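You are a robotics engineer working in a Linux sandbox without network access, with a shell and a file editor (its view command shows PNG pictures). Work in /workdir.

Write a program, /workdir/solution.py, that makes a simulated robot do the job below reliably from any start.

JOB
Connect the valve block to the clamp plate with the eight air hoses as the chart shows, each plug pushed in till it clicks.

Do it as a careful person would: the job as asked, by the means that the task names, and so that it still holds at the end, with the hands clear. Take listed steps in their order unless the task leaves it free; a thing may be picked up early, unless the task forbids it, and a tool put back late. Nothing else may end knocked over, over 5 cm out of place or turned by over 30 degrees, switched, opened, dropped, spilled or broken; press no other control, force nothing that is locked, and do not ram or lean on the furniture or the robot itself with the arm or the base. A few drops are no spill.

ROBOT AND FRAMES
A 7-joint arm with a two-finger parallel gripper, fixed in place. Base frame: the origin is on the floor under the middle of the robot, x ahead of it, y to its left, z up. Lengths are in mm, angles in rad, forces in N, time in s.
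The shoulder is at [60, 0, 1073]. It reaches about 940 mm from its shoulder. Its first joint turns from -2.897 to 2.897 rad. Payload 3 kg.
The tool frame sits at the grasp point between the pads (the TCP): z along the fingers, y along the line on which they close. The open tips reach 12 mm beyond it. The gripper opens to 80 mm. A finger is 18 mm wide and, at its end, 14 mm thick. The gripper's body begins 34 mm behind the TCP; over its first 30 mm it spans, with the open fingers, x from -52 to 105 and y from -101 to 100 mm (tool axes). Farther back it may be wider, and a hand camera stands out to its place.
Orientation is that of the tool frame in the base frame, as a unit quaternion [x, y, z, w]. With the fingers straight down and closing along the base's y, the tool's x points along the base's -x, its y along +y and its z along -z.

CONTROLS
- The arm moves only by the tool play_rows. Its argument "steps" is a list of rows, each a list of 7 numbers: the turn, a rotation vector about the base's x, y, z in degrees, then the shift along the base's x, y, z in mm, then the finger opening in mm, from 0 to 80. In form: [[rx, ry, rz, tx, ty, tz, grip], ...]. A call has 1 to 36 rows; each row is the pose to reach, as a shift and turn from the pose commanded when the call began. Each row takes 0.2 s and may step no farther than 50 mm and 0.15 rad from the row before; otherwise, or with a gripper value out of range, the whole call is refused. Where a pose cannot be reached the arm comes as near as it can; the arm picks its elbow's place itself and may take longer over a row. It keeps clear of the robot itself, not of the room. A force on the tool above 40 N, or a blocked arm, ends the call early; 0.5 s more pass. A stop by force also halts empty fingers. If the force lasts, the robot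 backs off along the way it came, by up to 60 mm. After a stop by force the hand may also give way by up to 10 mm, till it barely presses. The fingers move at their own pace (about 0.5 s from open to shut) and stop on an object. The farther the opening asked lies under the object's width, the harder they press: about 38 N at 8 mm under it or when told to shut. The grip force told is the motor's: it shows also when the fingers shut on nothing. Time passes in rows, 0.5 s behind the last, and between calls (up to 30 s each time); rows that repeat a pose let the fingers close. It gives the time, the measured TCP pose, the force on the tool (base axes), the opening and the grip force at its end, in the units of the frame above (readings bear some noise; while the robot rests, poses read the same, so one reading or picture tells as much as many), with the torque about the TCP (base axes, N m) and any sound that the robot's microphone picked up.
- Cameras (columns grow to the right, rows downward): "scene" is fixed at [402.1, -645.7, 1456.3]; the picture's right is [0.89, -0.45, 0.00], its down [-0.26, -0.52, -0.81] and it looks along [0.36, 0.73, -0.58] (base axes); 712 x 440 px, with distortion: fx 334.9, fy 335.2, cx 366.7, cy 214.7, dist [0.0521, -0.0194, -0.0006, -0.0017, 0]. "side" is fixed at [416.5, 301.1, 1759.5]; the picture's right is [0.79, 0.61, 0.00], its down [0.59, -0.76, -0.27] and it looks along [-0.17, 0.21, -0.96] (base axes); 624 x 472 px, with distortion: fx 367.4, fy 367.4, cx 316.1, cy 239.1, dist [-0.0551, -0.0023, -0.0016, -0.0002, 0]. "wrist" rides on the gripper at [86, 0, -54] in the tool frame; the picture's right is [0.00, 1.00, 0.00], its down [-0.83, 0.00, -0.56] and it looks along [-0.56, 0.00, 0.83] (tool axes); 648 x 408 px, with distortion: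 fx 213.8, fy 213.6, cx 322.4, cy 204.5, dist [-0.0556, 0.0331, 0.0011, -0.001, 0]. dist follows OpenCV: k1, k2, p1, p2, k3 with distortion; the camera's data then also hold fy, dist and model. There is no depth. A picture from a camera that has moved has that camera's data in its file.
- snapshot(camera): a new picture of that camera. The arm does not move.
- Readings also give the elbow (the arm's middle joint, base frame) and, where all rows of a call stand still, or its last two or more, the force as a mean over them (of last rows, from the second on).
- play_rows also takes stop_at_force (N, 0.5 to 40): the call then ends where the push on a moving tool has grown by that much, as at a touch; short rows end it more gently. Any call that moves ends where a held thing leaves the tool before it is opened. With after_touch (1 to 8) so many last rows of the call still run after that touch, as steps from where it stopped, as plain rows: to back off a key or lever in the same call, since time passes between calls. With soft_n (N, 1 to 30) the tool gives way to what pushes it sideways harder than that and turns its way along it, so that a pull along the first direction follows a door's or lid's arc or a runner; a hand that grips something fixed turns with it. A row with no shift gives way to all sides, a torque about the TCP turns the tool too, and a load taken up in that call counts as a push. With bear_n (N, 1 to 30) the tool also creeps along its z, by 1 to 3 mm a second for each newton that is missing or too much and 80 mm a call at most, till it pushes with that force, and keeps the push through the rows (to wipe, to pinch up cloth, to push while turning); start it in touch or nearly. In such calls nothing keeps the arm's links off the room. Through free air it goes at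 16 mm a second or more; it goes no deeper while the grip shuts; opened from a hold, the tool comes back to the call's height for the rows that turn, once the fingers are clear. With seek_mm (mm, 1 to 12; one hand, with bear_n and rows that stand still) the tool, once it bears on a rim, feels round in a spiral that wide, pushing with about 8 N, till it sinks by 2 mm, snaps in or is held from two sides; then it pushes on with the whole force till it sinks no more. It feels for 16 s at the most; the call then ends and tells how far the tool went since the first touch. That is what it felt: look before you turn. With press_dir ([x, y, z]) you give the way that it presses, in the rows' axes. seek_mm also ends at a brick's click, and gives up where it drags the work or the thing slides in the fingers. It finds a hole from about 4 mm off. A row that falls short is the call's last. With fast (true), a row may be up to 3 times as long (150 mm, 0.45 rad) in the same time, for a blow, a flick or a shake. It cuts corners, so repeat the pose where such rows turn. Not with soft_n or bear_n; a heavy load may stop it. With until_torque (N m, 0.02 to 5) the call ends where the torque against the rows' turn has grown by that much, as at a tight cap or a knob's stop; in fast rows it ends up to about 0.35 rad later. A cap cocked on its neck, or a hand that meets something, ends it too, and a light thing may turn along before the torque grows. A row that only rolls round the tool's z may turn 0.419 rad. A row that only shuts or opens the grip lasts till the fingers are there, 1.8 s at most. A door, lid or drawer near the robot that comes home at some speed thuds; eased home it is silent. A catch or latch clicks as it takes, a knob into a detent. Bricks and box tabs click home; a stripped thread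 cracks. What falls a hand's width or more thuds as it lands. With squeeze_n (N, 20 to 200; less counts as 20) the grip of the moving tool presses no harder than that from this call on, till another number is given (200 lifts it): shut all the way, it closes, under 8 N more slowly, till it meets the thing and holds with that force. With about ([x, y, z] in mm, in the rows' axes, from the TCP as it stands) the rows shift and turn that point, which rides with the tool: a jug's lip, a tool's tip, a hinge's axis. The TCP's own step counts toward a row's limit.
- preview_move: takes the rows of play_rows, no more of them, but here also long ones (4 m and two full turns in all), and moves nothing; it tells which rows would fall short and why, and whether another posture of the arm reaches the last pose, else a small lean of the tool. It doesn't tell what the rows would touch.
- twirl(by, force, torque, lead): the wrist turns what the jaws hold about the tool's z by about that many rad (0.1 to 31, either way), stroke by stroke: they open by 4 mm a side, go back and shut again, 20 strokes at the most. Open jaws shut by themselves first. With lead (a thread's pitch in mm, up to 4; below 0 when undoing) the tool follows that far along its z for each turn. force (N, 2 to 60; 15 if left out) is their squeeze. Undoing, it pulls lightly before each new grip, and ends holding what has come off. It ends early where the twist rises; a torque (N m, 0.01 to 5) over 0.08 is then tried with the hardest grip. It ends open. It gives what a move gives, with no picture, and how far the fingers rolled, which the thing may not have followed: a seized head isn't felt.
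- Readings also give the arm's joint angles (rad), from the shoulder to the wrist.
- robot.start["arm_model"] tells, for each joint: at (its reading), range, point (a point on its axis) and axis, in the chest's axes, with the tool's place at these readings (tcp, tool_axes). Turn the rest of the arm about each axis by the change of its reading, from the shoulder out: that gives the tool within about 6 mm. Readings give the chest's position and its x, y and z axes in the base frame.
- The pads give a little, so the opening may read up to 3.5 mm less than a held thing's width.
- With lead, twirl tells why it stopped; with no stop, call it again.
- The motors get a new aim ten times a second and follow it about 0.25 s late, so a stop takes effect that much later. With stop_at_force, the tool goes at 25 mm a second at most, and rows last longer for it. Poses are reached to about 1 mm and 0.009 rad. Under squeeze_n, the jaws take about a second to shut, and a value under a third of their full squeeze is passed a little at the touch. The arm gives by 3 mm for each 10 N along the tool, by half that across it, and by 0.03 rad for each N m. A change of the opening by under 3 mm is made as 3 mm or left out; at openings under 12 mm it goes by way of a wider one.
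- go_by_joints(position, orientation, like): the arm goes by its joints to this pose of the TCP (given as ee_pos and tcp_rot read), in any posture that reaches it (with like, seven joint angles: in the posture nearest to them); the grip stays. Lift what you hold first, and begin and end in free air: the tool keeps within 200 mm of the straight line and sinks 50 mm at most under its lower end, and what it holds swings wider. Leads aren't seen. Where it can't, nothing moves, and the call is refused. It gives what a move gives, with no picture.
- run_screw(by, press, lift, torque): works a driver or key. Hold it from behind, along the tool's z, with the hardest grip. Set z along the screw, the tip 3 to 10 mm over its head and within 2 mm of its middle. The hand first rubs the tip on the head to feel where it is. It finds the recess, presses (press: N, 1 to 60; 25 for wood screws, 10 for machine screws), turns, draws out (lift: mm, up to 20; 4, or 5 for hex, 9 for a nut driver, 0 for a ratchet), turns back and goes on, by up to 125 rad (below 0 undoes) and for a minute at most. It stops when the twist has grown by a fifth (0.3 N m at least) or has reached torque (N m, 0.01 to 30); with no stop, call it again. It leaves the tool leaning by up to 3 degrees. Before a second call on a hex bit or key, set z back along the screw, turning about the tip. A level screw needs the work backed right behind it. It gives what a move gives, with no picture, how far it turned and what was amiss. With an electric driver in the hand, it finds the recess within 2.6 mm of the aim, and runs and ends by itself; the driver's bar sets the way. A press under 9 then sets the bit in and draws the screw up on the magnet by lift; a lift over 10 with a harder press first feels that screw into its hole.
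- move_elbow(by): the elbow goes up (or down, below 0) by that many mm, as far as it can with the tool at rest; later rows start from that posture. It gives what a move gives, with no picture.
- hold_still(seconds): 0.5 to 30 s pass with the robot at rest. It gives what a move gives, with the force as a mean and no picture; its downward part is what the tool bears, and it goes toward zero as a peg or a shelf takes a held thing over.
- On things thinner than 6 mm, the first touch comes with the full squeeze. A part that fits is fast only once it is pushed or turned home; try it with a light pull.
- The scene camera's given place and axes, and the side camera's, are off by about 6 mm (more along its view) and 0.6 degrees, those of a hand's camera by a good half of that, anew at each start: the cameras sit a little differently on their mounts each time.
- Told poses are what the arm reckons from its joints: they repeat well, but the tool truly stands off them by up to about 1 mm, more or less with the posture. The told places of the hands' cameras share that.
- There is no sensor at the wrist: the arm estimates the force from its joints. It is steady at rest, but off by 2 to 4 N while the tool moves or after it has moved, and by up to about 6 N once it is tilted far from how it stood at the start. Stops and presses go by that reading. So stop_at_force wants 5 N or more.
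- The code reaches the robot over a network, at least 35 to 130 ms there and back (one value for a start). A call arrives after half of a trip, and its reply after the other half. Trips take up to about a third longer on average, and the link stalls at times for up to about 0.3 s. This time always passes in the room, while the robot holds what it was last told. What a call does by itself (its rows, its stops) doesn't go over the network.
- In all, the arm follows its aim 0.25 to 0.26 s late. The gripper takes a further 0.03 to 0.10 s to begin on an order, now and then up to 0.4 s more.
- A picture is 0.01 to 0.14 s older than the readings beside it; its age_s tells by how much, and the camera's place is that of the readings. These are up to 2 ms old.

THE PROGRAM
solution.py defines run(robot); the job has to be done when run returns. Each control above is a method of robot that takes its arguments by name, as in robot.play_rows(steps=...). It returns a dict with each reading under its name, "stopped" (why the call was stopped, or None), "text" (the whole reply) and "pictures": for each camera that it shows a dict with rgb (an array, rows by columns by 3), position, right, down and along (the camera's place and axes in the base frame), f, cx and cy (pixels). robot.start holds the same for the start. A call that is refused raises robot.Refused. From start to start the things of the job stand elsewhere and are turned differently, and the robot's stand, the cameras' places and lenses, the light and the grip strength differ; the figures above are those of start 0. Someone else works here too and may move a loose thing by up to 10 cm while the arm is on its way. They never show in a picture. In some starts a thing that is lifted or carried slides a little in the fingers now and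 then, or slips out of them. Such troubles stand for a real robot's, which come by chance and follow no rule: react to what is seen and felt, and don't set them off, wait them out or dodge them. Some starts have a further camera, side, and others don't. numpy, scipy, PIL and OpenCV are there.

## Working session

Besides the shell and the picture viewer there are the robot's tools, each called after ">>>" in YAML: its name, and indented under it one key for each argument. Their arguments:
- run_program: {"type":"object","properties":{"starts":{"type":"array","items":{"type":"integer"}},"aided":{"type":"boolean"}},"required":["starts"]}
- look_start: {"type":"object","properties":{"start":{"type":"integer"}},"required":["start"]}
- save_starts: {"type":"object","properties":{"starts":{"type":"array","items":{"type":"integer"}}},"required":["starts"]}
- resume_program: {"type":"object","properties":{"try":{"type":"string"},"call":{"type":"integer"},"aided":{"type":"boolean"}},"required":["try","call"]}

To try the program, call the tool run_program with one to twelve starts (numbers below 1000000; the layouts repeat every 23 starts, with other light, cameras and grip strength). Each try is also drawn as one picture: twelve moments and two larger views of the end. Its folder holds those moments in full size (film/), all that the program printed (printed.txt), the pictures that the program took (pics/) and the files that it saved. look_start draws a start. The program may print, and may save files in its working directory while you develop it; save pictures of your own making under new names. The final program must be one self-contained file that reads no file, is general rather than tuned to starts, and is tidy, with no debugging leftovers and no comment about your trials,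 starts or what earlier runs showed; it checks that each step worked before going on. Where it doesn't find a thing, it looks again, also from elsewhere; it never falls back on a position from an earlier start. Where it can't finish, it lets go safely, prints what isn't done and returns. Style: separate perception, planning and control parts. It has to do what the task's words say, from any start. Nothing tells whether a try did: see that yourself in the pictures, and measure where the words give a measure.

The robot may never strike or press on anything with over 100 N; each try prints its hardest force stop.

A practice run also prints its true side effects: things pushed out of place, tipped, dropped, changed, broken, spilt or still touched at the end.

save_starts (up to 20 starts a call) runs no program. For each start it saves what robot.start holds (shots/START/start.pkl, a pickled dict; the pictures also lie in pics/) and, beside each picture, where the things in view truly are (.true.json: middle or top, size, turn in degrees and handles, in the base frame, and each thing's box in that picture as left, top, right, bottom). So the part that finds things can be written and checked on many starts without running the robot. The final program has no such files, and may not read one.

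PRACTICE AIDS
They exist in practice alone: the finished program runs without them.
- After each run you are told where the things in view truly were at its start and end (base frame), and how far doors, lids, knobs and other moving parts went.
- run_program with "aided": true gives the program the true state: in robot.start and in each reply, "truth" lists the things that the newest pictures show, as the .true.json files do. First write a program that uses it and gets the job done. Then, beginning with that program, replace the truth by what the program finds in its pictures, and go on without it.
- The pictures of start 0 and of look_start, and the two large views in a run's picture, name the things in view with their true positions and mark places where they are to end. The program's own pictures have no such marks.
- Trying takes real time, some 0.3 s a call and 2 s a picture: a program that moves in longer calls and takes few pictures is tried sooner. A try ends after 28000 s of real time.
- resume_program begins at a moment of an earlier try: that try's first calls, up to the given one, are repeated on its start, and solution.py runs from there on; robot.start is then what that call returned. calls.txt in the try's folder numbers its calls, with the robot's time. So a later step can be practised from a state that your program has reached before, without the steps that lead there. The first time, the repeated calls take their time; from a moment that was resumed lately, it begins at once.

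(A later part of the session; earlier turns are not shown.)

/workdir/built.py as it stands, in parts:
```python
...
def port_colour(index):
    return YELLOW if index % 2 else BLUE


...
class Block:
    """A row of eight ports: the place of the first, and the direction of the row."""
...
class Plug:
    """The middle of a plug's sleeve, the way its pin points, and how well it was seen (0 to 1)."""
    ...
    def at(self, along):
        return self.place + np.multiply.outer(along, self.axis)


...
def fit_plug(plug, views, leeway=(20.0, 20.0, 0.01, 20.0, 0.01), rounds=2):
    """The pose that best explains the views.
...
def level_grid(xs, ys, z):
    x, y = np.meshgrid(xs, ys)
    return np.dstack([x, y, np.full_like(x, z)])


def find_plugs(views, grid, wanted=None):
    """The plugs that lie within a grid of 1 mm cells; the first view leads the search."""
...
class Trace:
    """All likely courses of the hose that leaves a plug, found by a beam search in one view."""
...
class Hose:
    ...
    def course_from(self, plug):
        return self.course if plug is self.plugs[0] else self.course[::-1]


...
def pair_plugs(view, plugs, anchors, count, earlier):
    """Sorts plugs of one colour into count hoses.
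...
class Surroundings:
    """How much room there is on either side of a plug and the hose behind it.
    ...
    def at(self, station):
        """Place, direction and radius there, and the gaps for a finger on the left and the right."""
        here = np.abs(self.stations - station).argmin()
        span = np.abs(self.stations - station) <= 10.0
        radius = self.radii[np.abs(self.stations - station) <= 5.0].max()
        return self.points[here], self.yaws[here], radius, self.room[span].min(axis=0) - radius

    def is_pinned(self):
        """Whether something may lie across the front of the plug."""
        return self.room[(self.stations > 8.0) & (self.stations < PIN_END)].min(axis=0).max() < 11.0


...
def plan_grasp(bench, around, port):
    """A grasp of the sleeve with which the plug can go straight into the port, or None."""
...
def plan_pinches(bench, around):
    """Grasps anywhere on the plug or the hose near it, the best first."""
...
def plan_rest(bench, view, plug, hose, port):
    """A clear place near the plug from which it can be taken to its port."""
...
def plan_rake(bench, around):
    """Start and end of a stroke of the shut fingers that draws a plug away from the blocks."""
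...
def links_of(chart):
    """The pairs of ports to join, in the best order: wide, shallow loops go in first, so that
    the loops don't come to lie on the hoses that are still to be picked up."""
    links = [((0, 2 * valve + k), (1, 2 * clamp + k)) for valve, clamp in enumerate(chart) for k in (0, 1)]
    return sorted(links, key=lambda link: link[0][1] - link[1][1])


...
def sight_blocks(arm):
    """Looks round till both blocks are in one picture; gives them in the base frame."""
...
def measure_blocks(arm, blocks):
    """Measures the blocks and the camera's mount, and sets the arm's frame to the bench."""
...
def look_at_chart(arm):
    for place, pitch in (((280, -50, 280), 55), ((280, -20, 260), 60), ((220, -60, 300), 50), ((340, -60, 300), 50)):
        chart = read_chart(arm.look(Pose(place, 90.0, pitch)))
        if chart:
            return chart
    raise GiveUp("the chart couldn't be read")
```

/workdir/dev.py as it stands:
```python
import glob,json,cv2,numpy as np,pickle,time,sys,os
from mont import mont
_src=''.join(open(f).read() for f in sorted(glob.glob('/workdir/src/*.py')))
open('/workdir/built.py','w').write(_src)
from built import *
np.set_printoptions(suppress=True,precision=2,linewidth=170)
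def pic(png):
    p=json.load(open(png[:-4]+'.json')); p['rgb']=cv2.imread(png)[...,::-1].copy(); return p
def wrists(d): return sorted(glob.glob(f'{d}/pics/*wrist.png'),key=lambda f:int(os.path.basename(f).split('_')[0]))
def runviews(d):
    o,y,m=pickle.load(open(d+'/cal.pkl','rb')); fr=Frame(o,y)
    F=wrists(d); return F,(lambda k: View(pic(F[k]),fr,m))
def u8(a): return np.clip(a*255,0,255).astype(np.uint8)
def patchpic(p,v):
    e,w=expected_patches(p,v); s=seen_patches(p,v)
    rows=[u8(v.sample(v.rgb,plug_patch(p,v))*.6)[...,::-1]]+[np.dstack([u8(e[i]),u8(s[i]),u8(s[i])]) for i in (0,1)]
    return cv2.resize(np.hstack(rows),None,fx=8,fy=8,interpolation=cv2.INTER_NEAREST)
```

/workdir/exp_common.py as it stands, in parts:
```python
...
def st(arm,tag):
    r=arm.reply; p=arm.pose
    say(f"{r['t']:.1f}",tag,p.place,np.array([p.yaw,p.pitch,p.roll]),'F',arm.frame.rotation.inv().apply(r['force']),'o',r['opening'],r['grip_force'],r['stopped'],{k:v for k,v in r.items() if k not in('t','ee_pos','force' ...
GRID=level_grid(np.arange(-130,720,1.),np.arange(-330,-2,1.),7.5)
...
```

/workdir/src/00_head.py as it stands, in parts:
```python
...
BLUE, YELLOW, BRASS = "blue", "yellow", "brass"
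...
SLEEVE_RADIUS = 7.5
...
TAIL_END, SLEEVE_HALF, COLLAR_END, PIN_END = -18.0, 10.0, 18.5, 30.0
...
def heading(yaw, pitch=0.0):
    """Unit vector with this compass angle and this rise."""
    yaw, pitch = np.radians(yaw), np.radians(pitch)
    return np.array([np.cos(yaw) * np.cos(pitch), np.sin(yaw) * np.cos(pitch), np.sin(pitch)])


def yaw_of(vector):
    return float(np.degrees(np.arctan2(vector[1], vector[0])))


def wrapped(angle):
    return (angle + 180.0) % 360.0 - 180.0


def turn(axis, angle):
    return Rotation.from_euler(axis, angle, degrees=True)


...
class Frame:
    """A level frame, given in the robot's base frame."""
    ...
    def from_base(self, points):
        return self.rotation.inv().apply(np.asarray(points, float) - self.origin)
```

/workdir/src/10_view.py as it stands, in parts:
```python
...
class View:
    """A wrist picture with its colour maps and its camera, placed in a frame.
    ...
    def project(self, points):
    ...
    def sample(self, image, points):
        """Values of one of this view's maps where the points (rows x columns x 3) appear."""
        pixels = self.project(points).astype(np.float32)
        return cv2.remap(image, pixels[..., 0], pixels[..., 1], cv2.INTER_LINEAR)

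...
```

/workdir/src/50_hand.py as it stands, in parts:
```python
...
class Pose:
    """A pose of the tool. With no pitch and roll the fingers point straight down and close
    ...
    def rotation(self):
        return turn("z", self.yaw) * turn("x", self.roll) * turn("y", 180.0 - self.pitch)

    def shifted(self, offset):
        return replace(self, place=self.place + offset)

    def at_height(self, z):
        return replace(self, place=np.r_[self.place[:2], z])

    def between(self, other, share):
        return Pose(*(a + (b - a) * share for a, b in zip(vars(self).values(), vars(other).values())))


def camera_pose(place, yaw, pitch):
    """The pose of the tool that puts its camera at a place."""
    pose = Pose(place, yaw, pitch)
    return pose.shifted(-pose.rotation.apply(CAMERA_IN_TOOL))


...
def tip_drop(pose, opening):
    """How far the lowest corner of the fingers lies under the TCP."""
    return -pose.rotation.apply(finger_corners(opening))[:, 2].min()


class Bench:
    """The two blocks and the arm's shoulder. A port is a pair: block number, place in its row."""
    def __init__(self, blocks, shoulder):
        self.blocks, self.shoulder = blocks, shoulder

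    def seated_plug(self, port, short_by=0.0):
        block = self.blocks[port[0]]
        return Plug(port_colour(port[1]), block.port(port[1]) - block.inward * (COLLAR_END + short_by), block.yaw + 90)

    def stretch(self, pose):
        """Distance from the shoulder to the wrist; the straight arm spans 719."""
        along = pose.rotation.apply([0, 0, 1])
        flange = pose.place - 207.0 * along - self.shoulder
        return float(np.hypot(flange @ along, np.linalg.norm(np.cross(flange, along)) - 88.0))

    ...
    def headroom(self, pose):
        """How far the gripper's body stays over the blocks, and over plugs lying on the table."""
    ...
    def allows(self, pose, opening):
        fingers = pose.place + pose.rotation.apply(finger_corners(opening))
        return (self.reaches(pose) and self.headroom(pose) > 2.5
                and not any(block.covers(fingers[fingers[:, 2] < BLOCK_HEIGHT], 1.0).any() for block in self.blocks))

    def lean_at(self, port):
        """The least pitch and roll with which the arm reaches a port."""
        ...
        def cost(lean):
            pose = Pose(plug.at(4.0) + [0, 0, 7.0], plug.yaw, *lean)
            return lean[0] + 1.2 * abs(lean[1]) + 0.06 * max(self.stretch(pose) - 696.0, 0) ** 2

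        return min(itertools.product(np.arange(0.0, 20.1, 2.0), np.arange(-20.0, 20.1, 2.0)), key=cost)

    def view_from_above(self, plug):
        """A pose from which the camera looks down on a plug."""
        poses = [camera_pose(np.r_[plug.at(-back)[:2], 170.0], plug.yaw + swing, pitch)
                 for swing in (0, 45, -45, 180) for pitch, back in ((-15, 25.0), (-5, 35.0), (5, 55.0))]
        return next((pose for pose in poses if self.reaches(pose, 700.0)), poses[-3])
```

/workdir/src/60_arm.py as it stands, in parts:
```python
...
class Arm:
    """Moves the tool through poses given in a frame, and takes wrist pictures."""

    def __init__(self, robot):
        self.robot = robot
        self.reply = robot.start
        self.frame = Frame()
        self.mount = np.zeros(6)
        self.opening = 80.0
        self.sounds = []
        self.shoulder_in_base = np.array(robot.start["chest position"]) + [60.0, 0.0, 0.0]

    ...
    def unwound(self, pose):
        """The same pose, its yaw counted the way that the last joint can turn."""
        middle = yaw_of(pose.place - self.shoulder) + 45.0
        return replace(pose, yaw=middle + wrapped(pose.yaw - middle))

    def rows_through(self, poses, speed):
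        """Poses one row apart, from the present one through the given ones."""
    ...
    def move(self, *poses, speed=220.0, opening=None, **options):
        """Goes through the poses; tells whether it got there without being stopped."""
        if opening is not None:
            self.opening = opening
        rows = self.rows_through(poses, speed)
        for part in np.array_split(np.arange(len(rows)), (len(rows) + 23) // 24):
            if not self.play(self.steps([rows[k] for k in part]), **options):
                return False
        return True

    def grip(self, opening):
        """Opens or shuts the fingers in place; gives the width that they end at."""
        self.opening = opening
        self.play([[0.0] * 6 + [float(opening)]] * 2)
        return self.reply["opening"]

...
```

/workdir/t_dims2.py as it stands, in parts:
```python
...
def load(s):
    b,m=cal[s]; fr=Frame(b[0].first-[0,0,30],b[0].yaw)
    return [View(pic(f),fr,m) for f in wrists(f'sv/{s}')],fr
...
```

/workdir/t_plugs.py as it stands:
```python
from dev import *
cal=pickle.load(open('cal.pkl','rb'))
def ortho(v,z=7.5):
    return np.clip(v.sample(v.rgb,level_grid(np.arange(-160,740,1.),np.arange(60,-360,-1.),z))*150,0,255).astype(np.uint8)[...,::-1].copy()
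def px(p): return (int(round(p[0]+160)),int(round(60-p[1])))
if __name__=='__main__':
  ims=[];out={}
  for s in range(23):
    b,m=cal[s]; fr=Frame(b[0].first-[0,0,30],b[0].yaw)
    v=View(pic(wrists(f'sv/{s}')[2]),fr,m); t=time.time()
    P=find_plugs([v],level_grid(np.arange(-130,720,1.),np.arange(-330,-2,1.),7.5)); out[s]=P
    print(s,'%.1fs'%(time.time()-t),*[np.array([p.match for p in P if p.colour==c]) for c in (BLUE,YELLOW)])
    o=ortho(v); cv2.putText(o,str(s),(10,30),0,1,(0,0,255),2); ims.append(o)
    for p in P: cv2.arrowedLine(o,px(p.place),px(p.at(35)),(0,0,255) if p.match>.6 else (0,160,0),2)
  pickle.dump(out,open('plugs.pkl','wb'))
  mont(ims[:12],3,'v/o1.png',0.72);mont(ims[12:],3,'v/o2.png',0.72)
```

```bash
cd /workdir; python3 - <<'E'
s=open('src/50_hand.py').read()
s=s.replace('''            pose = Pose(plug.at(4.0) + [0, 0, 7.0], plug.yaw, *lean)
            return lean[0] + 1.2 * abs(lean[1]) + 0.06 * max(self.stretch(pose) - 696.0, 0) ** 2

        return min(itertools.product(np.arange(0.0, 20.1, 2.0), np.arange(-20.0, 20.1, 2.0)), key=cost)
''','''            pose = Pose(plug.at(1.0), plug.yaw, *lean)
            pose = pose.shifted(pose.rotation.apply([0, 0, -8.0]))
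            return (lean[0] + 1.2 * abs(lean[1]) + 0.06 * max(self.stretch(pose) - 696.0, 0) ** 2
                    + 10.0 * max(-self.headroom(pose), 0))

        if port not in self.leans:
            self.leans[port] = min(itertools.product(np.arange(0.0, 20.1, 2.0), np.arange(-20.0, 20.1, 2.0)), key=cost)
        return self.leans[port]
''').replace("self.blocks, self.shoulder = blocks, shoulder","self.blocks, self.shoulder, self.leans = blocks, shoulder, {}")
open('src/50_hand.py','w').write(s)
s=open('src/60_arm.py').read()
s=s.replace('''        rows = self.rows_through(poses, speed)
''','''        rows = self.rows_through(poses, speed)
        rows += rows[-1:] * (not options)
''').replace('''    def grip(self''','''    def settle(self, pose):
        """Takes out what is left of the way to a pose."""
        if np.linalg.norm(pose.place - self.pose.place) > 0.7:
            self.move(pose, speed=40.0)

    def push(self, direction, force, **options):
        """Bears on something with the tool, and tells whether a click was heard."""
        self.play([[0.0] * 6 + [float(self.opening)]] * 3, bear_n=force,
                  press_dir=self.frame.rotation.apply(direction).tolist(), **options)
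        return "snap" in self.sounds[-1] or "click" in self.sounds[-1]

    def grip(self''')
open('src/60_arm.py','w').write(s)
E
cat > src/80_job.py <<'E'


# ======================================================================================
# The job: handling plugs
# ======================================================================================

CARRY_HEIGHT = 95.0


@dataclass
class Hold:
    """How a plug sits in the fingers: its place in the tool frame, and the tool's pitch against it."""
    colour: str
    place: np.ndarray
    pitch: float

    def plug(self, pose):
        axis = pose.rotation.apply(turn("y", self.pitch).apply([-1.0, 0.0, 0.0]))
        return Plug(self.colour, pose.place + pose.rotation.apply(self.place), yaw_of(axis),
                    float(np.degrees(np.arcsin(axis[2]))))

    def pose(self, plug, roll=0.0):
        pose = Pose(plug.place, plug.yaw, self.pitch + plug.pitch, roll)
        return pose.shifted(-pose.rotation.apply(self.place))


def hold_of(plug, pose):
    place = pose.rotation.inv().apply(plug.place - pose.place) * [1, 0, 1]
    axis = pose.rotation.inv().apply(plug.axis)
    return Hold(plug.colour, place, float(np.degrees(np.arctan2(axis[2], -axis[0]))))


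class Hand:
    """Picks up, moves and plugs in. Each skill begins and ends with the hand in free air."""

    def __init__(self, arm, bench):
        self.arm, self.bench = arm, bench

    def rise(self, height=CARRY_HEIGHT):
        pose = self.arm.pose
        if pose.place[2] < height - 5.0:
            upright = replace(pose, roll=0.0, pitch=min(pose.pitch, 12.0)).at_height(height)
            away = pose.shifted(pose.rotation.apply([0, 0, -28.0]))
            self.arm.move(away, upright.shifted(np.r_[(away.place - pose.place)[:2] * 2, 0]), speed=130.0)

    def travel(self, pose, opening=None):
        """Goes to a pose by way of a height that clears everything on the bench."""
        self.rise()
        if pose.place[2] < CARRY_HEIGHT:
            return self.arm.move(pose.at_height(CARRY_HEIGHT), pose, opening=opening)
        return self.arm.move(pose, opening=opening)

    def examine(self, plug):
        """Looks at a plug from above and from behind; gives it and the view from above, or None."""
        self.travel(self.bench.view_from_above(plug), opening=50.0)
        above = self.arm.look()
        ticks = np.arange(-28.0, 28.0)
        near = find_plugs([above], level_grid(plug.place[0] + ticks, plug.place[1] + ticks, plug.place[2]), plug.colour)
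        near = [seen for seen in near + [fit_plug(plug, [above])] if seen.match > 0.6
                and np.linalg.norm(seen.place - plug.place) < 12.0 and abs(wrapped(seen.yaw - plug.yaw)) < 30.0]
        if not near:
            return None
        plug = max(near, key=lambda seen: seen.match)
        behind = Pose(plug.place, plug.yaw).at_height(CARRY_HEIGHT - 20.0)
        if not self.bench.allows(behind, 50.0):
            behind = camera_pose(above.position + [0, -50.0, -10.0], self.arm.pose.yaw, self.arm.pose.pitch)
        views = [above, self.arm.look(behind)]
        plug = fit_plug(plug, views, (10.0, 10.0, 8.0, 10.0, 6.0), rounds=3)
        if plug.place[2] < SLEEVE_RADIUS + 1.5 and abs(plug.pitch) < 5.0:
            flat = replace(plug, place=np.r_[plug.place[:2], SLEEVE_RADIUS], pitch=0.0)
            plug = replace(fit_plug(flat, [above]), match=plug.match)
        return (plug, above) if plug.match > 0.55 else None

    def take(self, grasp):
        """Lowers the open fingers and shuts them; tells whether they hold what they should."""
        upward = -grasp.pose.rotation.apply([0, 0, 1])
        start = grasp.pose.shifted(upward * 20.0)
        self.arm.move(grasp.pose.shifted(upward * 55.0), start, speed=130.0, opening=grasp.opening)
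        self.arm.settle(start)
        for _ in range(3):
            if self.arm.move(grasp.pose, speed=20.0, stop_at_force=10.0):
                break
            if self.arm.pose.place[2] < grasp.pose.place[2] + 2.0:
                break
        if self.arm.pose.place[2] < grasp.pose.place[2] + 2.0:
            width = self.arm.grip(0.0)
            if grasp.width - 3.5 < width < grasp.width + 2.0:
                return True
            self.arm.grip(grasp.opening)
        self.rise()
        return False

    def let_go(self, width=2 * SLEEVE_RADIUS):
        self.arm.grip(width + 6.0)
        self.rise()

    def carry(self, plug, *poses):
        """Lifts the held end of a hose, easing it toward the hose, and goes through the poses."""
        pose = self.arm.pose
        lifted = [pose.shifted([0, 0, 15.0]), pose.shifted([0, 0, 45.0] - heading(plug.yaw) * 12.0)]
        return self.arm.move(*lifted, *poses, speed=120.0)

    def lay_down(self, pose, width=2 * SLEEVE_RADIUS):
        self.arm.move(pose.shifted([0, 0, 18.0]), speed=100.0)
        self.arm.move(pose.shifted([0, 0, 1.0]), speed=20.0, stop_at_force=6.0)
        self.let_go(width)

    def shift(self, grasp, plug, rest):
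        """Moves a plug to a resting place, holding it or its hose."""
        if not self.take(grasp):
            return False
        swing = wrapped(rest.yaw - plug.yaw)
        place = rest.place + turn("z", swing).apply(grasp.pose.place - plug.place)
        pose = Pose(place, grasp.pose.yaw + swing, grasp.pose.pitch, grasp.pose.roll)
        pose = pose.at_height(tip_drop(pose, grasp.width + 6.0) + 1.0)
        while self.bench.headroom(pose) < 2.5:
            pose = pose.shifted([0, -3.0, 0.5])
        if self.carry(plug, pose.at_height(60.0)):
            self.lay_down(pose, grasp.width)
            return True
        self.let_go(grasp.width)
        return False

    def rake(self, start, end):
        """Draws whatever lies between the two poses along with the shut fingers."""
        self.arm.move(start.shifted([0, -4.0, 70.0]), start.shifted([0, 0, 20.0]), speed=130.0, opening=0.0)
        self.arm.settle(start.shifted([0, 0, 20.0]))
        if self.arm.move(start, speed=20.0, stop_at_force=8.0):
            self.arm.move(end, speed=25.0, stop_at_force=15.0)
        else:
            self.arm.move(end.at_height(self.arm.pose.place[2]), speed=40.0, bear_n=4.0)
        self.rise()

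    def check_hold(self, hold):
        """Looks at the plug in the fingers; gives the hold as it now is, or None if it is lost."""
        view, pose = self.arm.look(), self.arm.pose
        seen = fit_plug(hold.plug(pose), [view], (1.0, 2.0, 3.0, 2.0, 6.0), rounds=3)
        if seen.match < 0.55 or self.arm.reply["opening"] < 10.0:
            return None
        return hold_of(seen, pose)

    def plug_in(self, grasp, plug, port):
        """Takes a plug to a port and pushes it home; tells whether it clicked."""
        if not self.take(grasp):
            return False
        hold = hold_of(plug, self.arm.pose)
        self.check_hold(hold)
        roll = self.bench.lean_at(port)[1]
        ahead = self.bench.seated_plug(port, short_by=PIN_END - COLLAR_END + 5.0)
        over = hold.pose(ahead).shifted([0, -25.0, 0]).at_height(CARRY_HEIGHT)
        start = self.arm.pose
        halfway = replace(start.between(self.arm.unwound(over), 0.5).at_height(CARRY_HEIGHT))
        if not self.carry(plug, halfway, over) or not self.check_hold(hold):
            self.let_go()
            return False
        front = hold.pose(ahead, roll)
        self.arm.move(front.shifted([0, -6.0, 18.0]), speed=80.0)
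        self.arm.move(front.shifted([0, -3.0, 0]), front, speed=25.0, stop_at_force=12.0)
        self.arm.settle(front)
        self.arm.look()
        clicked = self.arm.push(ahead.axis, 28.0, seek_mm=4.0)
        self.arm.look()
        if not clicked:
            clicked = self.press_home(hold, port)
        self.let_go()
        return clicked

    def press_home(self, hold, port):
        """Pushes on the shoulder of a sleeve whose pin is in its port, where a grip on it slides."""
        roll = self.bench.lean_at(port)[1]
        self.arm.grip(22.0)
        behind = hold.pose(self.bench.seated_plug(port, short_by=30.0), roll)
        self.arm.move(behind, speed=50.0)
        self.arm.settle(behind)
        self.arm.look()
        self.arm.grip(0.0)
        return self.arm.push(self.bench.seated_plug(port).axis, 30.0)


# ======================================================================================
# The job: hose by hose
# ======================================================================================

class Job:
    """Keeps track of the ports and the hoses, and works till all are connected."""

    def __init__(self, arm, bench, chart):
        self.arm, self.bench, self.hand = arm, bench, Hand(arm, bench)
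        self.links = links_of(chart)
        self.seated = set()
        self.hoses = []
        self.setbacks = []

    def open_links(self):
        return [link for link in self.links if not set(link) <= self.seated]

    def survey(self):
        """Looks over the table, finds the loose plugs and sorts them into hoses."""
        self.hand.travel(camera_pose((280.0, -190.0, 310.0), 90.0, -18.0), opening=80.0)
        view = self.arm.look()
        seated = [self.bench.seated_plug(port) for port in self.seated]
        plugs = [plug for plug in find_plugs([view], level_grid(np.arange(-130.0, 740.0), np.arange(-335.0, -2.0), 7.5))
                 if plug.match > 0.5 and all(np.linalg.norm(view.project(plug.place) - view.project(other.place)) > 9
                                             for other in seated)]
        hoses = []
        for colour in (BLUE, YELLOW):
            links = [link for link in self.open_links() if port_colour(link[0][1]) == colour]
            anchors = {port: self.bench.seated_plug(port) for link in links for port in link if port in self.seated}
            candidates = [plug for plug in plugs if plug.colour == colour][:2 * len(links) + 2]
            hoses += pair_plugs(view, candidates, anchors, len(links), self.hoses)
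        self.hoses = hoses
        return view

    def surroundings(self, plug, course, views):
        others = [other for hose in self.hoses for other in hose.plugs
                  if np.linalg.norm((other.place - plug.place)[:2]) > 8.0]
        return Surroundings(plug, course, views, others)

    def trouble(self, view, hose, plug, port):
        """How much more than a plain pick-up this choice is likely to take."""
        around = self.surroundings(plug, hose.course_from(plug), [view])
        cost = 0.0 if plan_grasp(self.bench, around, port) else 12.0
        return cost + sum(30.0 for place in self.setbacks if np.linalg.norm(place - plug.place) < 15.0)

    def step(self):
        """Does the next thing: plugs in one end of a hose, or lays it where it can be taken."""
        view = self.survey()
        task = choose_task(self.bench, self.links, self.seated, self.hoses,
                           lambda *choice: self.trouble(view, *choice))
        if task is None:
            return
        hose, guess, port = task
        seen = self.hand.examine(guess)
        if seen is None:
            self.setbacks.append(guess.place)
            return
        plug, above = seen
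        trace = Trace(plug, above, steps=14)
        near = trace.course(14, 0)
        course = hose.course_from(guess)
        around = self.surroundings(plug, np.vstack([near, course[15:]]), [above, view])
        grasp = plan_grasp(self.bench, around, port)
        if grasp:
            if self.hand.plug_in(grasp, plug, port):
                self.seated.add(port)
                hose.port = hose.port or port
                print(f"{port_name(port)} clicked")
            else:
                self.setbacks.append(plug.place)
            return
        pinches = plan_pinches(self.bench, around)
        rest = plan_rest(self.bench, view, guess, hose, port) if pinches else None
        if rest:
            if not self.hand.shift(pinches[0], plug, rest):
                self.setbacks.append(plug.place)
            return
        stroke = plan_rake(self.bench, around) if plug.place[1] > -60.0 else None
        if stroke:
            self.hand.rake(*stroke)
        self.setbacks.append(plug.place)

    def work(self, rounds=60):
        for _ in range(rounds):
            if not self.open_links():
                return
            self.step()


def port_name(port):
    station = port[1] // 2
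    return f"{('valve ' + '1234'[station], 'clamp ' + 'ABCD'[station])[port[0]]} {port_colour(port[1])}"


def run(robot):
    arm = Arm(robot)
    blocks = measure_blocks(arm, sight_blocks(arm))
    job = Job(arm, Bench(blocks, arm.shoulder), look_at_chart(arm))
    job.work()
    job.survey()
E
cat > exp_log.py <<'E'
import time,pickle,os
np.set_printoptions(suppress=True,precision=1,linewidth=200)
LOG=open('log.txt','w'); T0=time.time(); NC=[0]; NP=[0]; ARM=[None]
def say(*a): print(*a,file=LOG,flush=True)
def fmt(x):
    if isinstance(x,Plug): return f'<{x.colour[0]} {x.place} y{x.yaw:.0f} p{x.pitch:.1f} m{x.match:.2f}>'
    if isinstance(x,Pose): return f'({x.place} y{x.yaw:.1f} p{x.pitch:.1f} r{x.roll:.1f})'
    if isinstance(x,Grasp): return f'Grasp{fmt(x.pose)} o{x.opening:.1f} s{x.station:.0f} c{x.cost:.1f}'
    if isinstance(x,Hold): return f'Hold {x.place} p{x.pitch:.1f}'
    if isinstance(x,Hose): return f'Hose[{" ".join(map(fmt,x.plugs))} port {x.port} doubt {x.doubt:.2f}]'
    if isinstance(x,(list,tuple)): return '['+', '.join(map(fmt,x))+']'
    if isinstance(x,(View,Surroundings,Bench)): return '_'
    return str(x)
_SKIP=('t','ee_pos','force','torque','opening','grip_force','stopped','text','tcp_rot','joint angles','elbow','chest position','chest axes','truth','pictures',"joints allow a turn about the tool's z of",'mean force')
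_play=Arm.play
def play(self,steps,**o):
    ok=_play(self,steps,**o); r=self.reply; NC[0]+=1; ARM[0]=self
    ex={k:str(v)[:70] for k,v in r.items() if k not in _SKIP and not k.startswith('stopped')}
    say(f"    #{NC[0]} {r['t']:.0f}s n{len(steps)}",fmt(self.pose),'F',self.frame.rotation.inv().apply(r['force']).round(),'o',r['opening'],r['grip_force'],{k:v for k,v in o.items() if k!='press_dir'} or '',('STOP '+r['stopped'][:110]) if r['stopped'] else '',ex or '')
    return ok
Arm.play=play
_look=Arm.look
def look(self,*p,**o):
    v=_look(self,*p,**o); NC[0]+=1; NP[0]+=1; say(f'    #{NC[0]} pic {NP[0]}'); return v
Arm.look=look
def _wrap(cls,name,pre=True):
    f=getattr(cls,name)
    def g(self,*a,**k):
        if pre: say(f'  > {name}',fmt(a))
        r=f(self,*a,**k); say(f'  < {name}',fmt(r),'' if pre else fmt(a)); return r
    setattr(cls,name,g)
for n in ('examine','take','shift','rake','plug_in','press_home'):
    if hasattr(Hand,n): _wrap(Hand,n)
_wrap(Hand,'check_hold',False)
_survey=Job.survey
def survey(self,*a,**k):
    v=_survey(self,*a,**k); say(f'SURVEY call {NC[0]} pic {NP[0]} wall {time.time()-T0:.0f} seated {sorted(self.seated)}')
    pickle.dump((self.arm.frame.origin,self.arm.frame.yaw,self.arm.mount),open('cal.pkl','wb'))
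    pickle.dump(dict(blocks=[(b.first,b.yaw) for b in self.bench.blocks],seated=self.seated,shoulder=self.bench.shoulder),open(f'state_{NC[0]}.pkl','wb'))
    o=np.clip(v.sample(v.rgb,level_grid(np.arange(-160,740,1.),np.arange(60,-360,-1.),4.))*150,0,255).astype(np.uint8)[...,::-1].copy()
    px=lambda p:(int(round(p[0]+160)),int(round(60-p[1])))
    for h,k in zip(self.hoses,[(0,0,255),(0,170,0),(255,0,255),(0,0,0)]*2):
        if h.port or h.doubt>.05 or len(h.plugs)<2: say('  ',fmt(h))
        cv2.polylines(o,[np.array([px(p) for p in h.course])],False,k,1,cv2.LINE_AA)
        for p in h.plugs: cv2.circle(o,px(p.place),4,k,-1)
    cv2.putText(o,f'{NC[0]} n{len(self.seated)}',(5,25),0,.8,(0,0,255),2); cv2.imwrite(f'map_{NC[0]:04d}.jpg',o)
    return v
Job.survey=survey
_choose=choose_task
def choose_task(*a):
    r=_choose(*a); say('TASK',fmt(r[1:]) if r else None); return r
_sur=Job.surroundings
def surroundings(self,plug,course,views):
    r=_sur(self,plug,course,views)
    if len(views)>1: say('  gaps',r.at(0)[3],'pinned',r.is_pinned())
    return r
Job.surroundings=surroundings
E
cat > e2.py <<'E'
_work=Job.work
Job.work=lambda self: _work(self,9)
E
cat > t_plan.py <<'E'
from t_plugs import *
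PL=pickle.load(open('plugs.pkl','rb'))
for s in range(23):
    b,m=cal[s]; fr=Frame(b[0].first-[0,0,30],b[0].yaw)
    v=View(pic(wrists(f'sv/{s}')[2]),fr,m); t=time.time()
    B=Bench([Block(fr.from_base(k.first),k.yaw-fr.yaw) for k in b],fr.from_base([60,0,1073]))
    J=Job(None,B,[1,0,3,2])
    J.hoses=sum([pair_plugs(v,[p for p in PL[s] if p.colour==c and p.match>.5],{},4,[]) for c in (BLUE,YELLOW)],[]); t1=time.time()
    h,p,port=choose_task(B,J.links,J.seated,J.hoses,lambda *c:J.trouble(v,*c)); t2=time.time()
    ar=J.surroundings(p,h.course_from(p),[v]); g=plan_grasp(B,ar,port); pi=plan_pinches(B,ar); re=plan_rest(B,v,p,h,port); ra=plan_rake(B,ar)
    print(s,p.colour[0],p.place[:2].round(),port,ar.at(0)[3],'G' if g else '-',(pi[0].station,pi[0].pose.roll) if pi else '-',re and (re.place[:2].round(),round(re.yaw)),ra and (ra[0].place[:2].round(),ra[1].place[1].round()),'%.1f %.1f %.1f'%(t1-t,t2-t1,time.time()-t2))
E
python3 t_plan.py 2>&1 | sed 's/np.float64//g; s/array//g'
```

```text
0 y [ 10. -79.] (0, 1) [24.  37.5] G ((0.0), -3.0) (([  9., -63.]), 179) (([ 12., -59.]), (-88.0)) 4.0 1.9 0.3
1 y [-19. -63.] (0, 1) [37.5 37.5] G ((0.0), -3.0) (([-39., -61.]), 177) (([-17., -42.]), (-71.0)) 4.1 1.7 0.3
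2 y [103. -29.] (0, 1) [37.5 37.5] - - (([102., -53.]), 183) (([105., -12.]), (-50.0)) 4.1 1.9 0.4
3 y [-38. -53.] (0, 1) [37.5 37.5] G ((0.0), -3.0) (([-18., -54.]), 179) (([-36., -33.]), (-62.0)) 4.1 1.8 0.3
4 y [ 46. -58.] (0, 1) [27.5 37.5] G ((0.0), -3.0) (([ 66., -57.]), 182) (([ 48., -38.]), (-67.0)) 4.1 1.8 0.3
5 y [ -2. -91.] (0, 1) [33.  37.5] G ((0.0), -3.0) (([ -2., -75.]), 179) (([ -0., -71.]), (-100.0)) 3.9 1.7 0.3
6 y [ 18. -30.] (0, 1) [37.5 37.5] - - (([ 17., -54.]), 183) (([ 20., -12.]), (-50.0)) 4.1 1.7 0.4
7 y [ 21. -42.] (0, 1) [37.5 37.5] - - (([ 42., -57.]), 187) (([ 23., -22.]), (-51.0)) 4.3 1.5 0.3
8 b [622. -51.] (1, 2) [37.5 37.5] G ((0.0), 0.0) (([602., -51.]), 0) (([620., -31.]), (-60.0)) 3.8 1.7 0.2
9 y [-18. -34.] (0, 1) [37.5 37.5] - - (([-19., -58.]), 183) (([-16., -15.]), (-50.0)) 3.6 1.3 0.3
10 y [ 98. -68.] (0, 1) [18.5 37.5] G ((-26.0), 0.0) (([117., -58.]), 182) (([100., -47.]), (-76.0)) 4.5 1.8 0.3
11 b [-10. -29.] (0, 0) [37.5 37.5] - - (([-11., -53.]), 183) (([ -8., -12.]), (-50.0)) 3.9 1.9 0.5
12 y [ 30. -36.] (0, 1) [37.5 37.5] - - (([ 50., -52.]), 183) (([ 32., -17.]), (-50.0)) 4.1 2.0 0.4
13 y [ 19. -65.] (0, 1) [21.5 37.5] G ((0.0), -3.0) (([ 39., -56.]), 180) (([ 21., -45.]), (-74.0)) 4.0 1.5 0.2
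14 b [620. -35.] (1, 2) [37.5 37.5] G ((0.0), 0.0) (([620., -59.]), -5) (([618., -15.]), (-50.0)) 3.9 1.8 0.3
15 y [568. -58.] (1, 3) [37.5 26. ] G ((-26.0), 0.0) (([548., -57.]), -3) (([566., -37.]), (-66.0)) 4.6 1.7 0.3
16 y [ 74. -62.] (0, 1) [23.  37.5] G ((0.0), -3.0) (([ 94., -54.]), 180) (([ 76., -43.]), (-72.0)) 3.5 1.3 0.2
17 y [ 55. -59.] (0, 1) [26.  37.5] G ((0.0), -3.0) (([ 75., -58.]), 184) (([ 57., -39.]), (-68.0)) 3.7 1.5 0.3
18 b [-21. -25.] (0, 0) [27.  37.5] - - (([-42., -56.]), 183) (([ 34., -12.]), (-54.0)) 3.7 1.8 0.4
19 y [ 56. -63.] (0, 1) [28.  37.5] G ((0.0), -3.0) (([ 76., -60.]), 187) (([ 58., -42.]), (-71.0)) 4.7 1.9 0.4
20 y [ 67. -27.] (0, 1) [37.5 37.5] - - (([ 66., -51.]), 182) (([ 98., -13.]), (-54.0)) 4.1 1.8 0.5
21 y [-24. -46.] (0, 1) [37.5 37.5] G ((0.0), -9.0) (([ -4., -54.]), 182) (([-22., -26.]), (-55.0)) 4.1 1.8 0.4
22 y [ 67. -61.] (0, 1) [25.  37.5] G ((0.0), -3.0) (([ 87., -61.]), 181) (([ 69., -41.]), (-70.0)) 4.0 1.8 0.3
```

```bash
cd /workdir && ls && wc -l src/*.py && cat src/00_head.py src/10_view.py
```

```text
ba0.py
built.py
cal.pkl
common.py
dev.py
e1.py
e2.py
exp_common.py
exp_head.py
exp_log.py
mk.py
mont.py
pics
plugs.pkl
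runs
shots
solution.py
src
start0
sv
t_blocks.py
t_chart.py
t_chart0.py
t_dims.py
t_dims2.py
t_fit.py
t_hue.py
t_ortho.py
t_pair.py
t_plan.py
t_plugs.py
t_reach.py
v
   75 src/00_head.py
   74 src/10_view.py
  146 src/20_blocks.py
   64 src/30_chart.py
  146 src/40_plugs.py
  180 src/45_hoses.py
  114 src/50_hand.py
  136 src/55_plan.py
   88 src/60_arm.py
   55 src/70_setup.py
  279 src/80_job.py
 1357 total
"""Connects a valve block to a clamp plate with eight air hoses, as a chart shows.

Lengths are in mm and angles in degrees unless a name says otherwise. Once the blocks are
found, everything is done in the bench frame: x runs along the row of ports (left to right
as seen from the front), y points into the blocks, z is the height over the table.
"""
import itertools
from dataclasses import dataclass, field, replace

import cv2
import numpy as np
from scipy import ndimage, sparse
from scipy.optimize import least_squares, linear_sum_assignment, minimize
from scipy.sparse.csgraph import dijkstra
from scipy.spatial import cKDTree
from scipy.spatial.transform import Rotation

BLUE, YELLOW, BRASS = "blue", "yellow", "brass"

# Dimensions of the parts.
PORT_PITCH = 34.0
PORT_HEIGHT = 30.0
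PORT_RADIUS = 13.0
BLOCK_HEIGHT = 47.0
BLOCK_DEPTH = 105.0
BLOCK_MARGIN = 22.0        # a block reaches this far beyond its outer ports
FITTINGS_FRONT = 50.0      # solenoids and clamps stand on the blocks from this far back
FITTINGS_HEIGHT = (76.0, 85.0)
HOSE_RADIUS = 3.5
HOSE_LENGTH = 472.0        # between its two plugs
SLEEVE_RADIUS = 7.5
# Places along a plug, from the middle of its coloured sleeve toward its pin.
TAIL_END, SLEEVE_HALF, COLLAR_END, PIN_END = -18.0, 10.0, 18.5, 30.0


def unit(vector):
    vector = np.asarray(vector, float)
    return vector / np.linalg.norm(vector, axis=-1, keepdims=True)


def heading(yaw, pitch=0.0):
    """Unit vector with this compass angle and this rise."""
    yaw, pitch = np.radians(yaw), np.radians(pitch)
    return np.array([np.cos(yaw) * np.cos(pitch), np.sin(yaw) * np.cos(pitch), np.sin(pitch)])


def yaw_of(vector):
    return float(np.degrees(np.arctan2(vector[1], vector[0])))


def wrapped(angle):
    return (angle + 180.0) % 360.0 - 180.0


def turn(axis, angle):
    return Rotation.from_euler(axis, angle, degrees=True)


@dataclass
class Frame:
    """A level frame, given in the robot's base frame."""
    origin: np.ndarray = field(default_factory=lambda: np.zeros(3))
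    yaw: float = 0.0

    @property
    def rotation(self):
        return turn("z", self.yaw)

    def to_base(self, points):
        return self.rotation.apply(points) + self.origin

    def from_base(self, points):
        return self.rotation.inv().apply(np.asarray(points, float) - self.origin)


# ======================================================================================
# Perception: pictures
# ======================================================================================

class View:
    """A wrist picture with its colour maps and its camera, placed in a frame.

    mount corrects the camera's told place: a shift and a small turn (rad), in camera axes.
    """

    def __init__(self, picture, frame=None, mount=np.zeros(6)):
        self.picture = picture
        self.focal = np.array([picture["f"], picture.get("fy", picture["f"])], float)
        self.centre = np.array([picture["cx"], picture["cy"]], float)
        self.distortion = np.array(picture.get("dist", np.zeros(5)), float)
        self.place(frame or Frame(), mount)
        self._split_colours(np.asarray(picture["rgb"], np.float32)[..., :3])

    def place(self, frame, mount):
        told = Rotation.from_matrix(np.transpose([self.picture[k] for k in ("right", "down", "along")]))
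        self.position = frame.from_base(np.asarray(self.picture["position"]) + told.apply(mount[:3]))
        self.axes = (frame.rotation.inv() * told * Rotation.from_rotvec(mount[3:])).as_matrix()

    def _split_colours(self, rgb):
        """Maps of how yellow (brass too), how blue, how brassy and how light each pixel is."""
        rgb = cv2.GaussianBlur(rgb, (0, 0), 0.5)
        pixels = rgb[::3, ::3].reshape(-1, 3) + 1.0
        plain = pixels[np.ptp(pixels, axis=1) < 0.35 * pixels.max(axis=1)]
        red, green, blue = np.moveaxis(rgb / np.median(plain, axis=0).astype(np.float32), -1, 0)
        total = red + green + blue + 0.15
        warm = (red + green - 2 * blue) / total
        reddish = np.maximum(2 * (red - green) / total - 0.33 * np.maximum(warm, 0) - 0.02, 0)
        self.tint = {YELLOW: np.clip((warm - 3 * reddish) / 0.7, 0, 1), BLUE: np.clip(-warm / 0.58, 0, 1)}
        hue = cv2.GaussianBlur(red - green, (0, 0), 0.6) / np.maximum(cv2.GaussianBlur(red - blue, (0, 0), 0.6), 0.05)
        usual_hue = np.median(np.r_[hue[self.tint[YELLOW] > 0.6], np.full(50, 0.265)])
        self.tint[BRASS] = np.clip((hue - np.float32(usual_hue)) / 0.05, 0, 1) * self.tint[YELLOW]
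        self.light = (total - 0.15) / 3
        self.rgb = np.dstack([red, green, blue])

    def project(self, points):
        local = (np.asarray(points, float) - self.position) @ self.axes
        depth = np.maximum(local[..., 2], 1e-3)
        x, y = np.clip(local[..., 0] / depth, -3, 3), np.clip(local[..., 1] / depth, -3, 3)
        k1, k2, p1, p2, k3 = self.distortion
        r2 = x * x + y * y
        held = np.minimum(r2, 4.0)
        gain = 1 + held * (k1 + held * (k2 + held * k3))
        bent = np.stack([x * gain + 2 * p1 * x * y + p2 * (r2 + 2 * x * x),
                         y * gain + p1 * (r2 + 2 * y * y) + 2 * p2 * x * y], axis=-1)
        return bent * self.focal + self.centre

    def rays(self, pixels):
        bent = (np.asarray(pixels, float).reshape(-1, 1, 2) - self.centre) / self.focal
        flat = cv2.undistortPointsIter(bent, np.eye(3), self.distortion, None, None,
                                       (cv2.TERM_CRITERIA_COUNT, 20, 0)).reshape(-1, 2)
        return unit(np.c_[flat, np.ones(len(flat))] @ self.axes.T)

    def on_level(self, pixels, z):
        rays = self.rays(pixels)
        return self.position + rays * ((z - self.position[2]) / np.minimum(rays[:, 2:], -0.02))

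    def sample(self, image, points):
        """Values of one of this view's maps where the points (rows x columns x 3) appear."""
        pixels = self.project(points).astype(np.float32)
        return cv2.remap(image, pixels[..., 0], pixels[..., 1], cv2.INTER_LINEAR)

    def shows(self, points, margin=4):
        pixels = self.project(points)
        size = np.array(self.light.shape[::-1])
        return np.all((pixels > margin) & (pixels < size - 1 - margin), axis=-1)

    def shows_openly(self, points):
        """Whether the points are in the part of the picture that the fingers never cover."""
        return self.shows(points) & (self.project(points)[..., 1] < self.centre[1] + 0.26 * self.focal[1])
```

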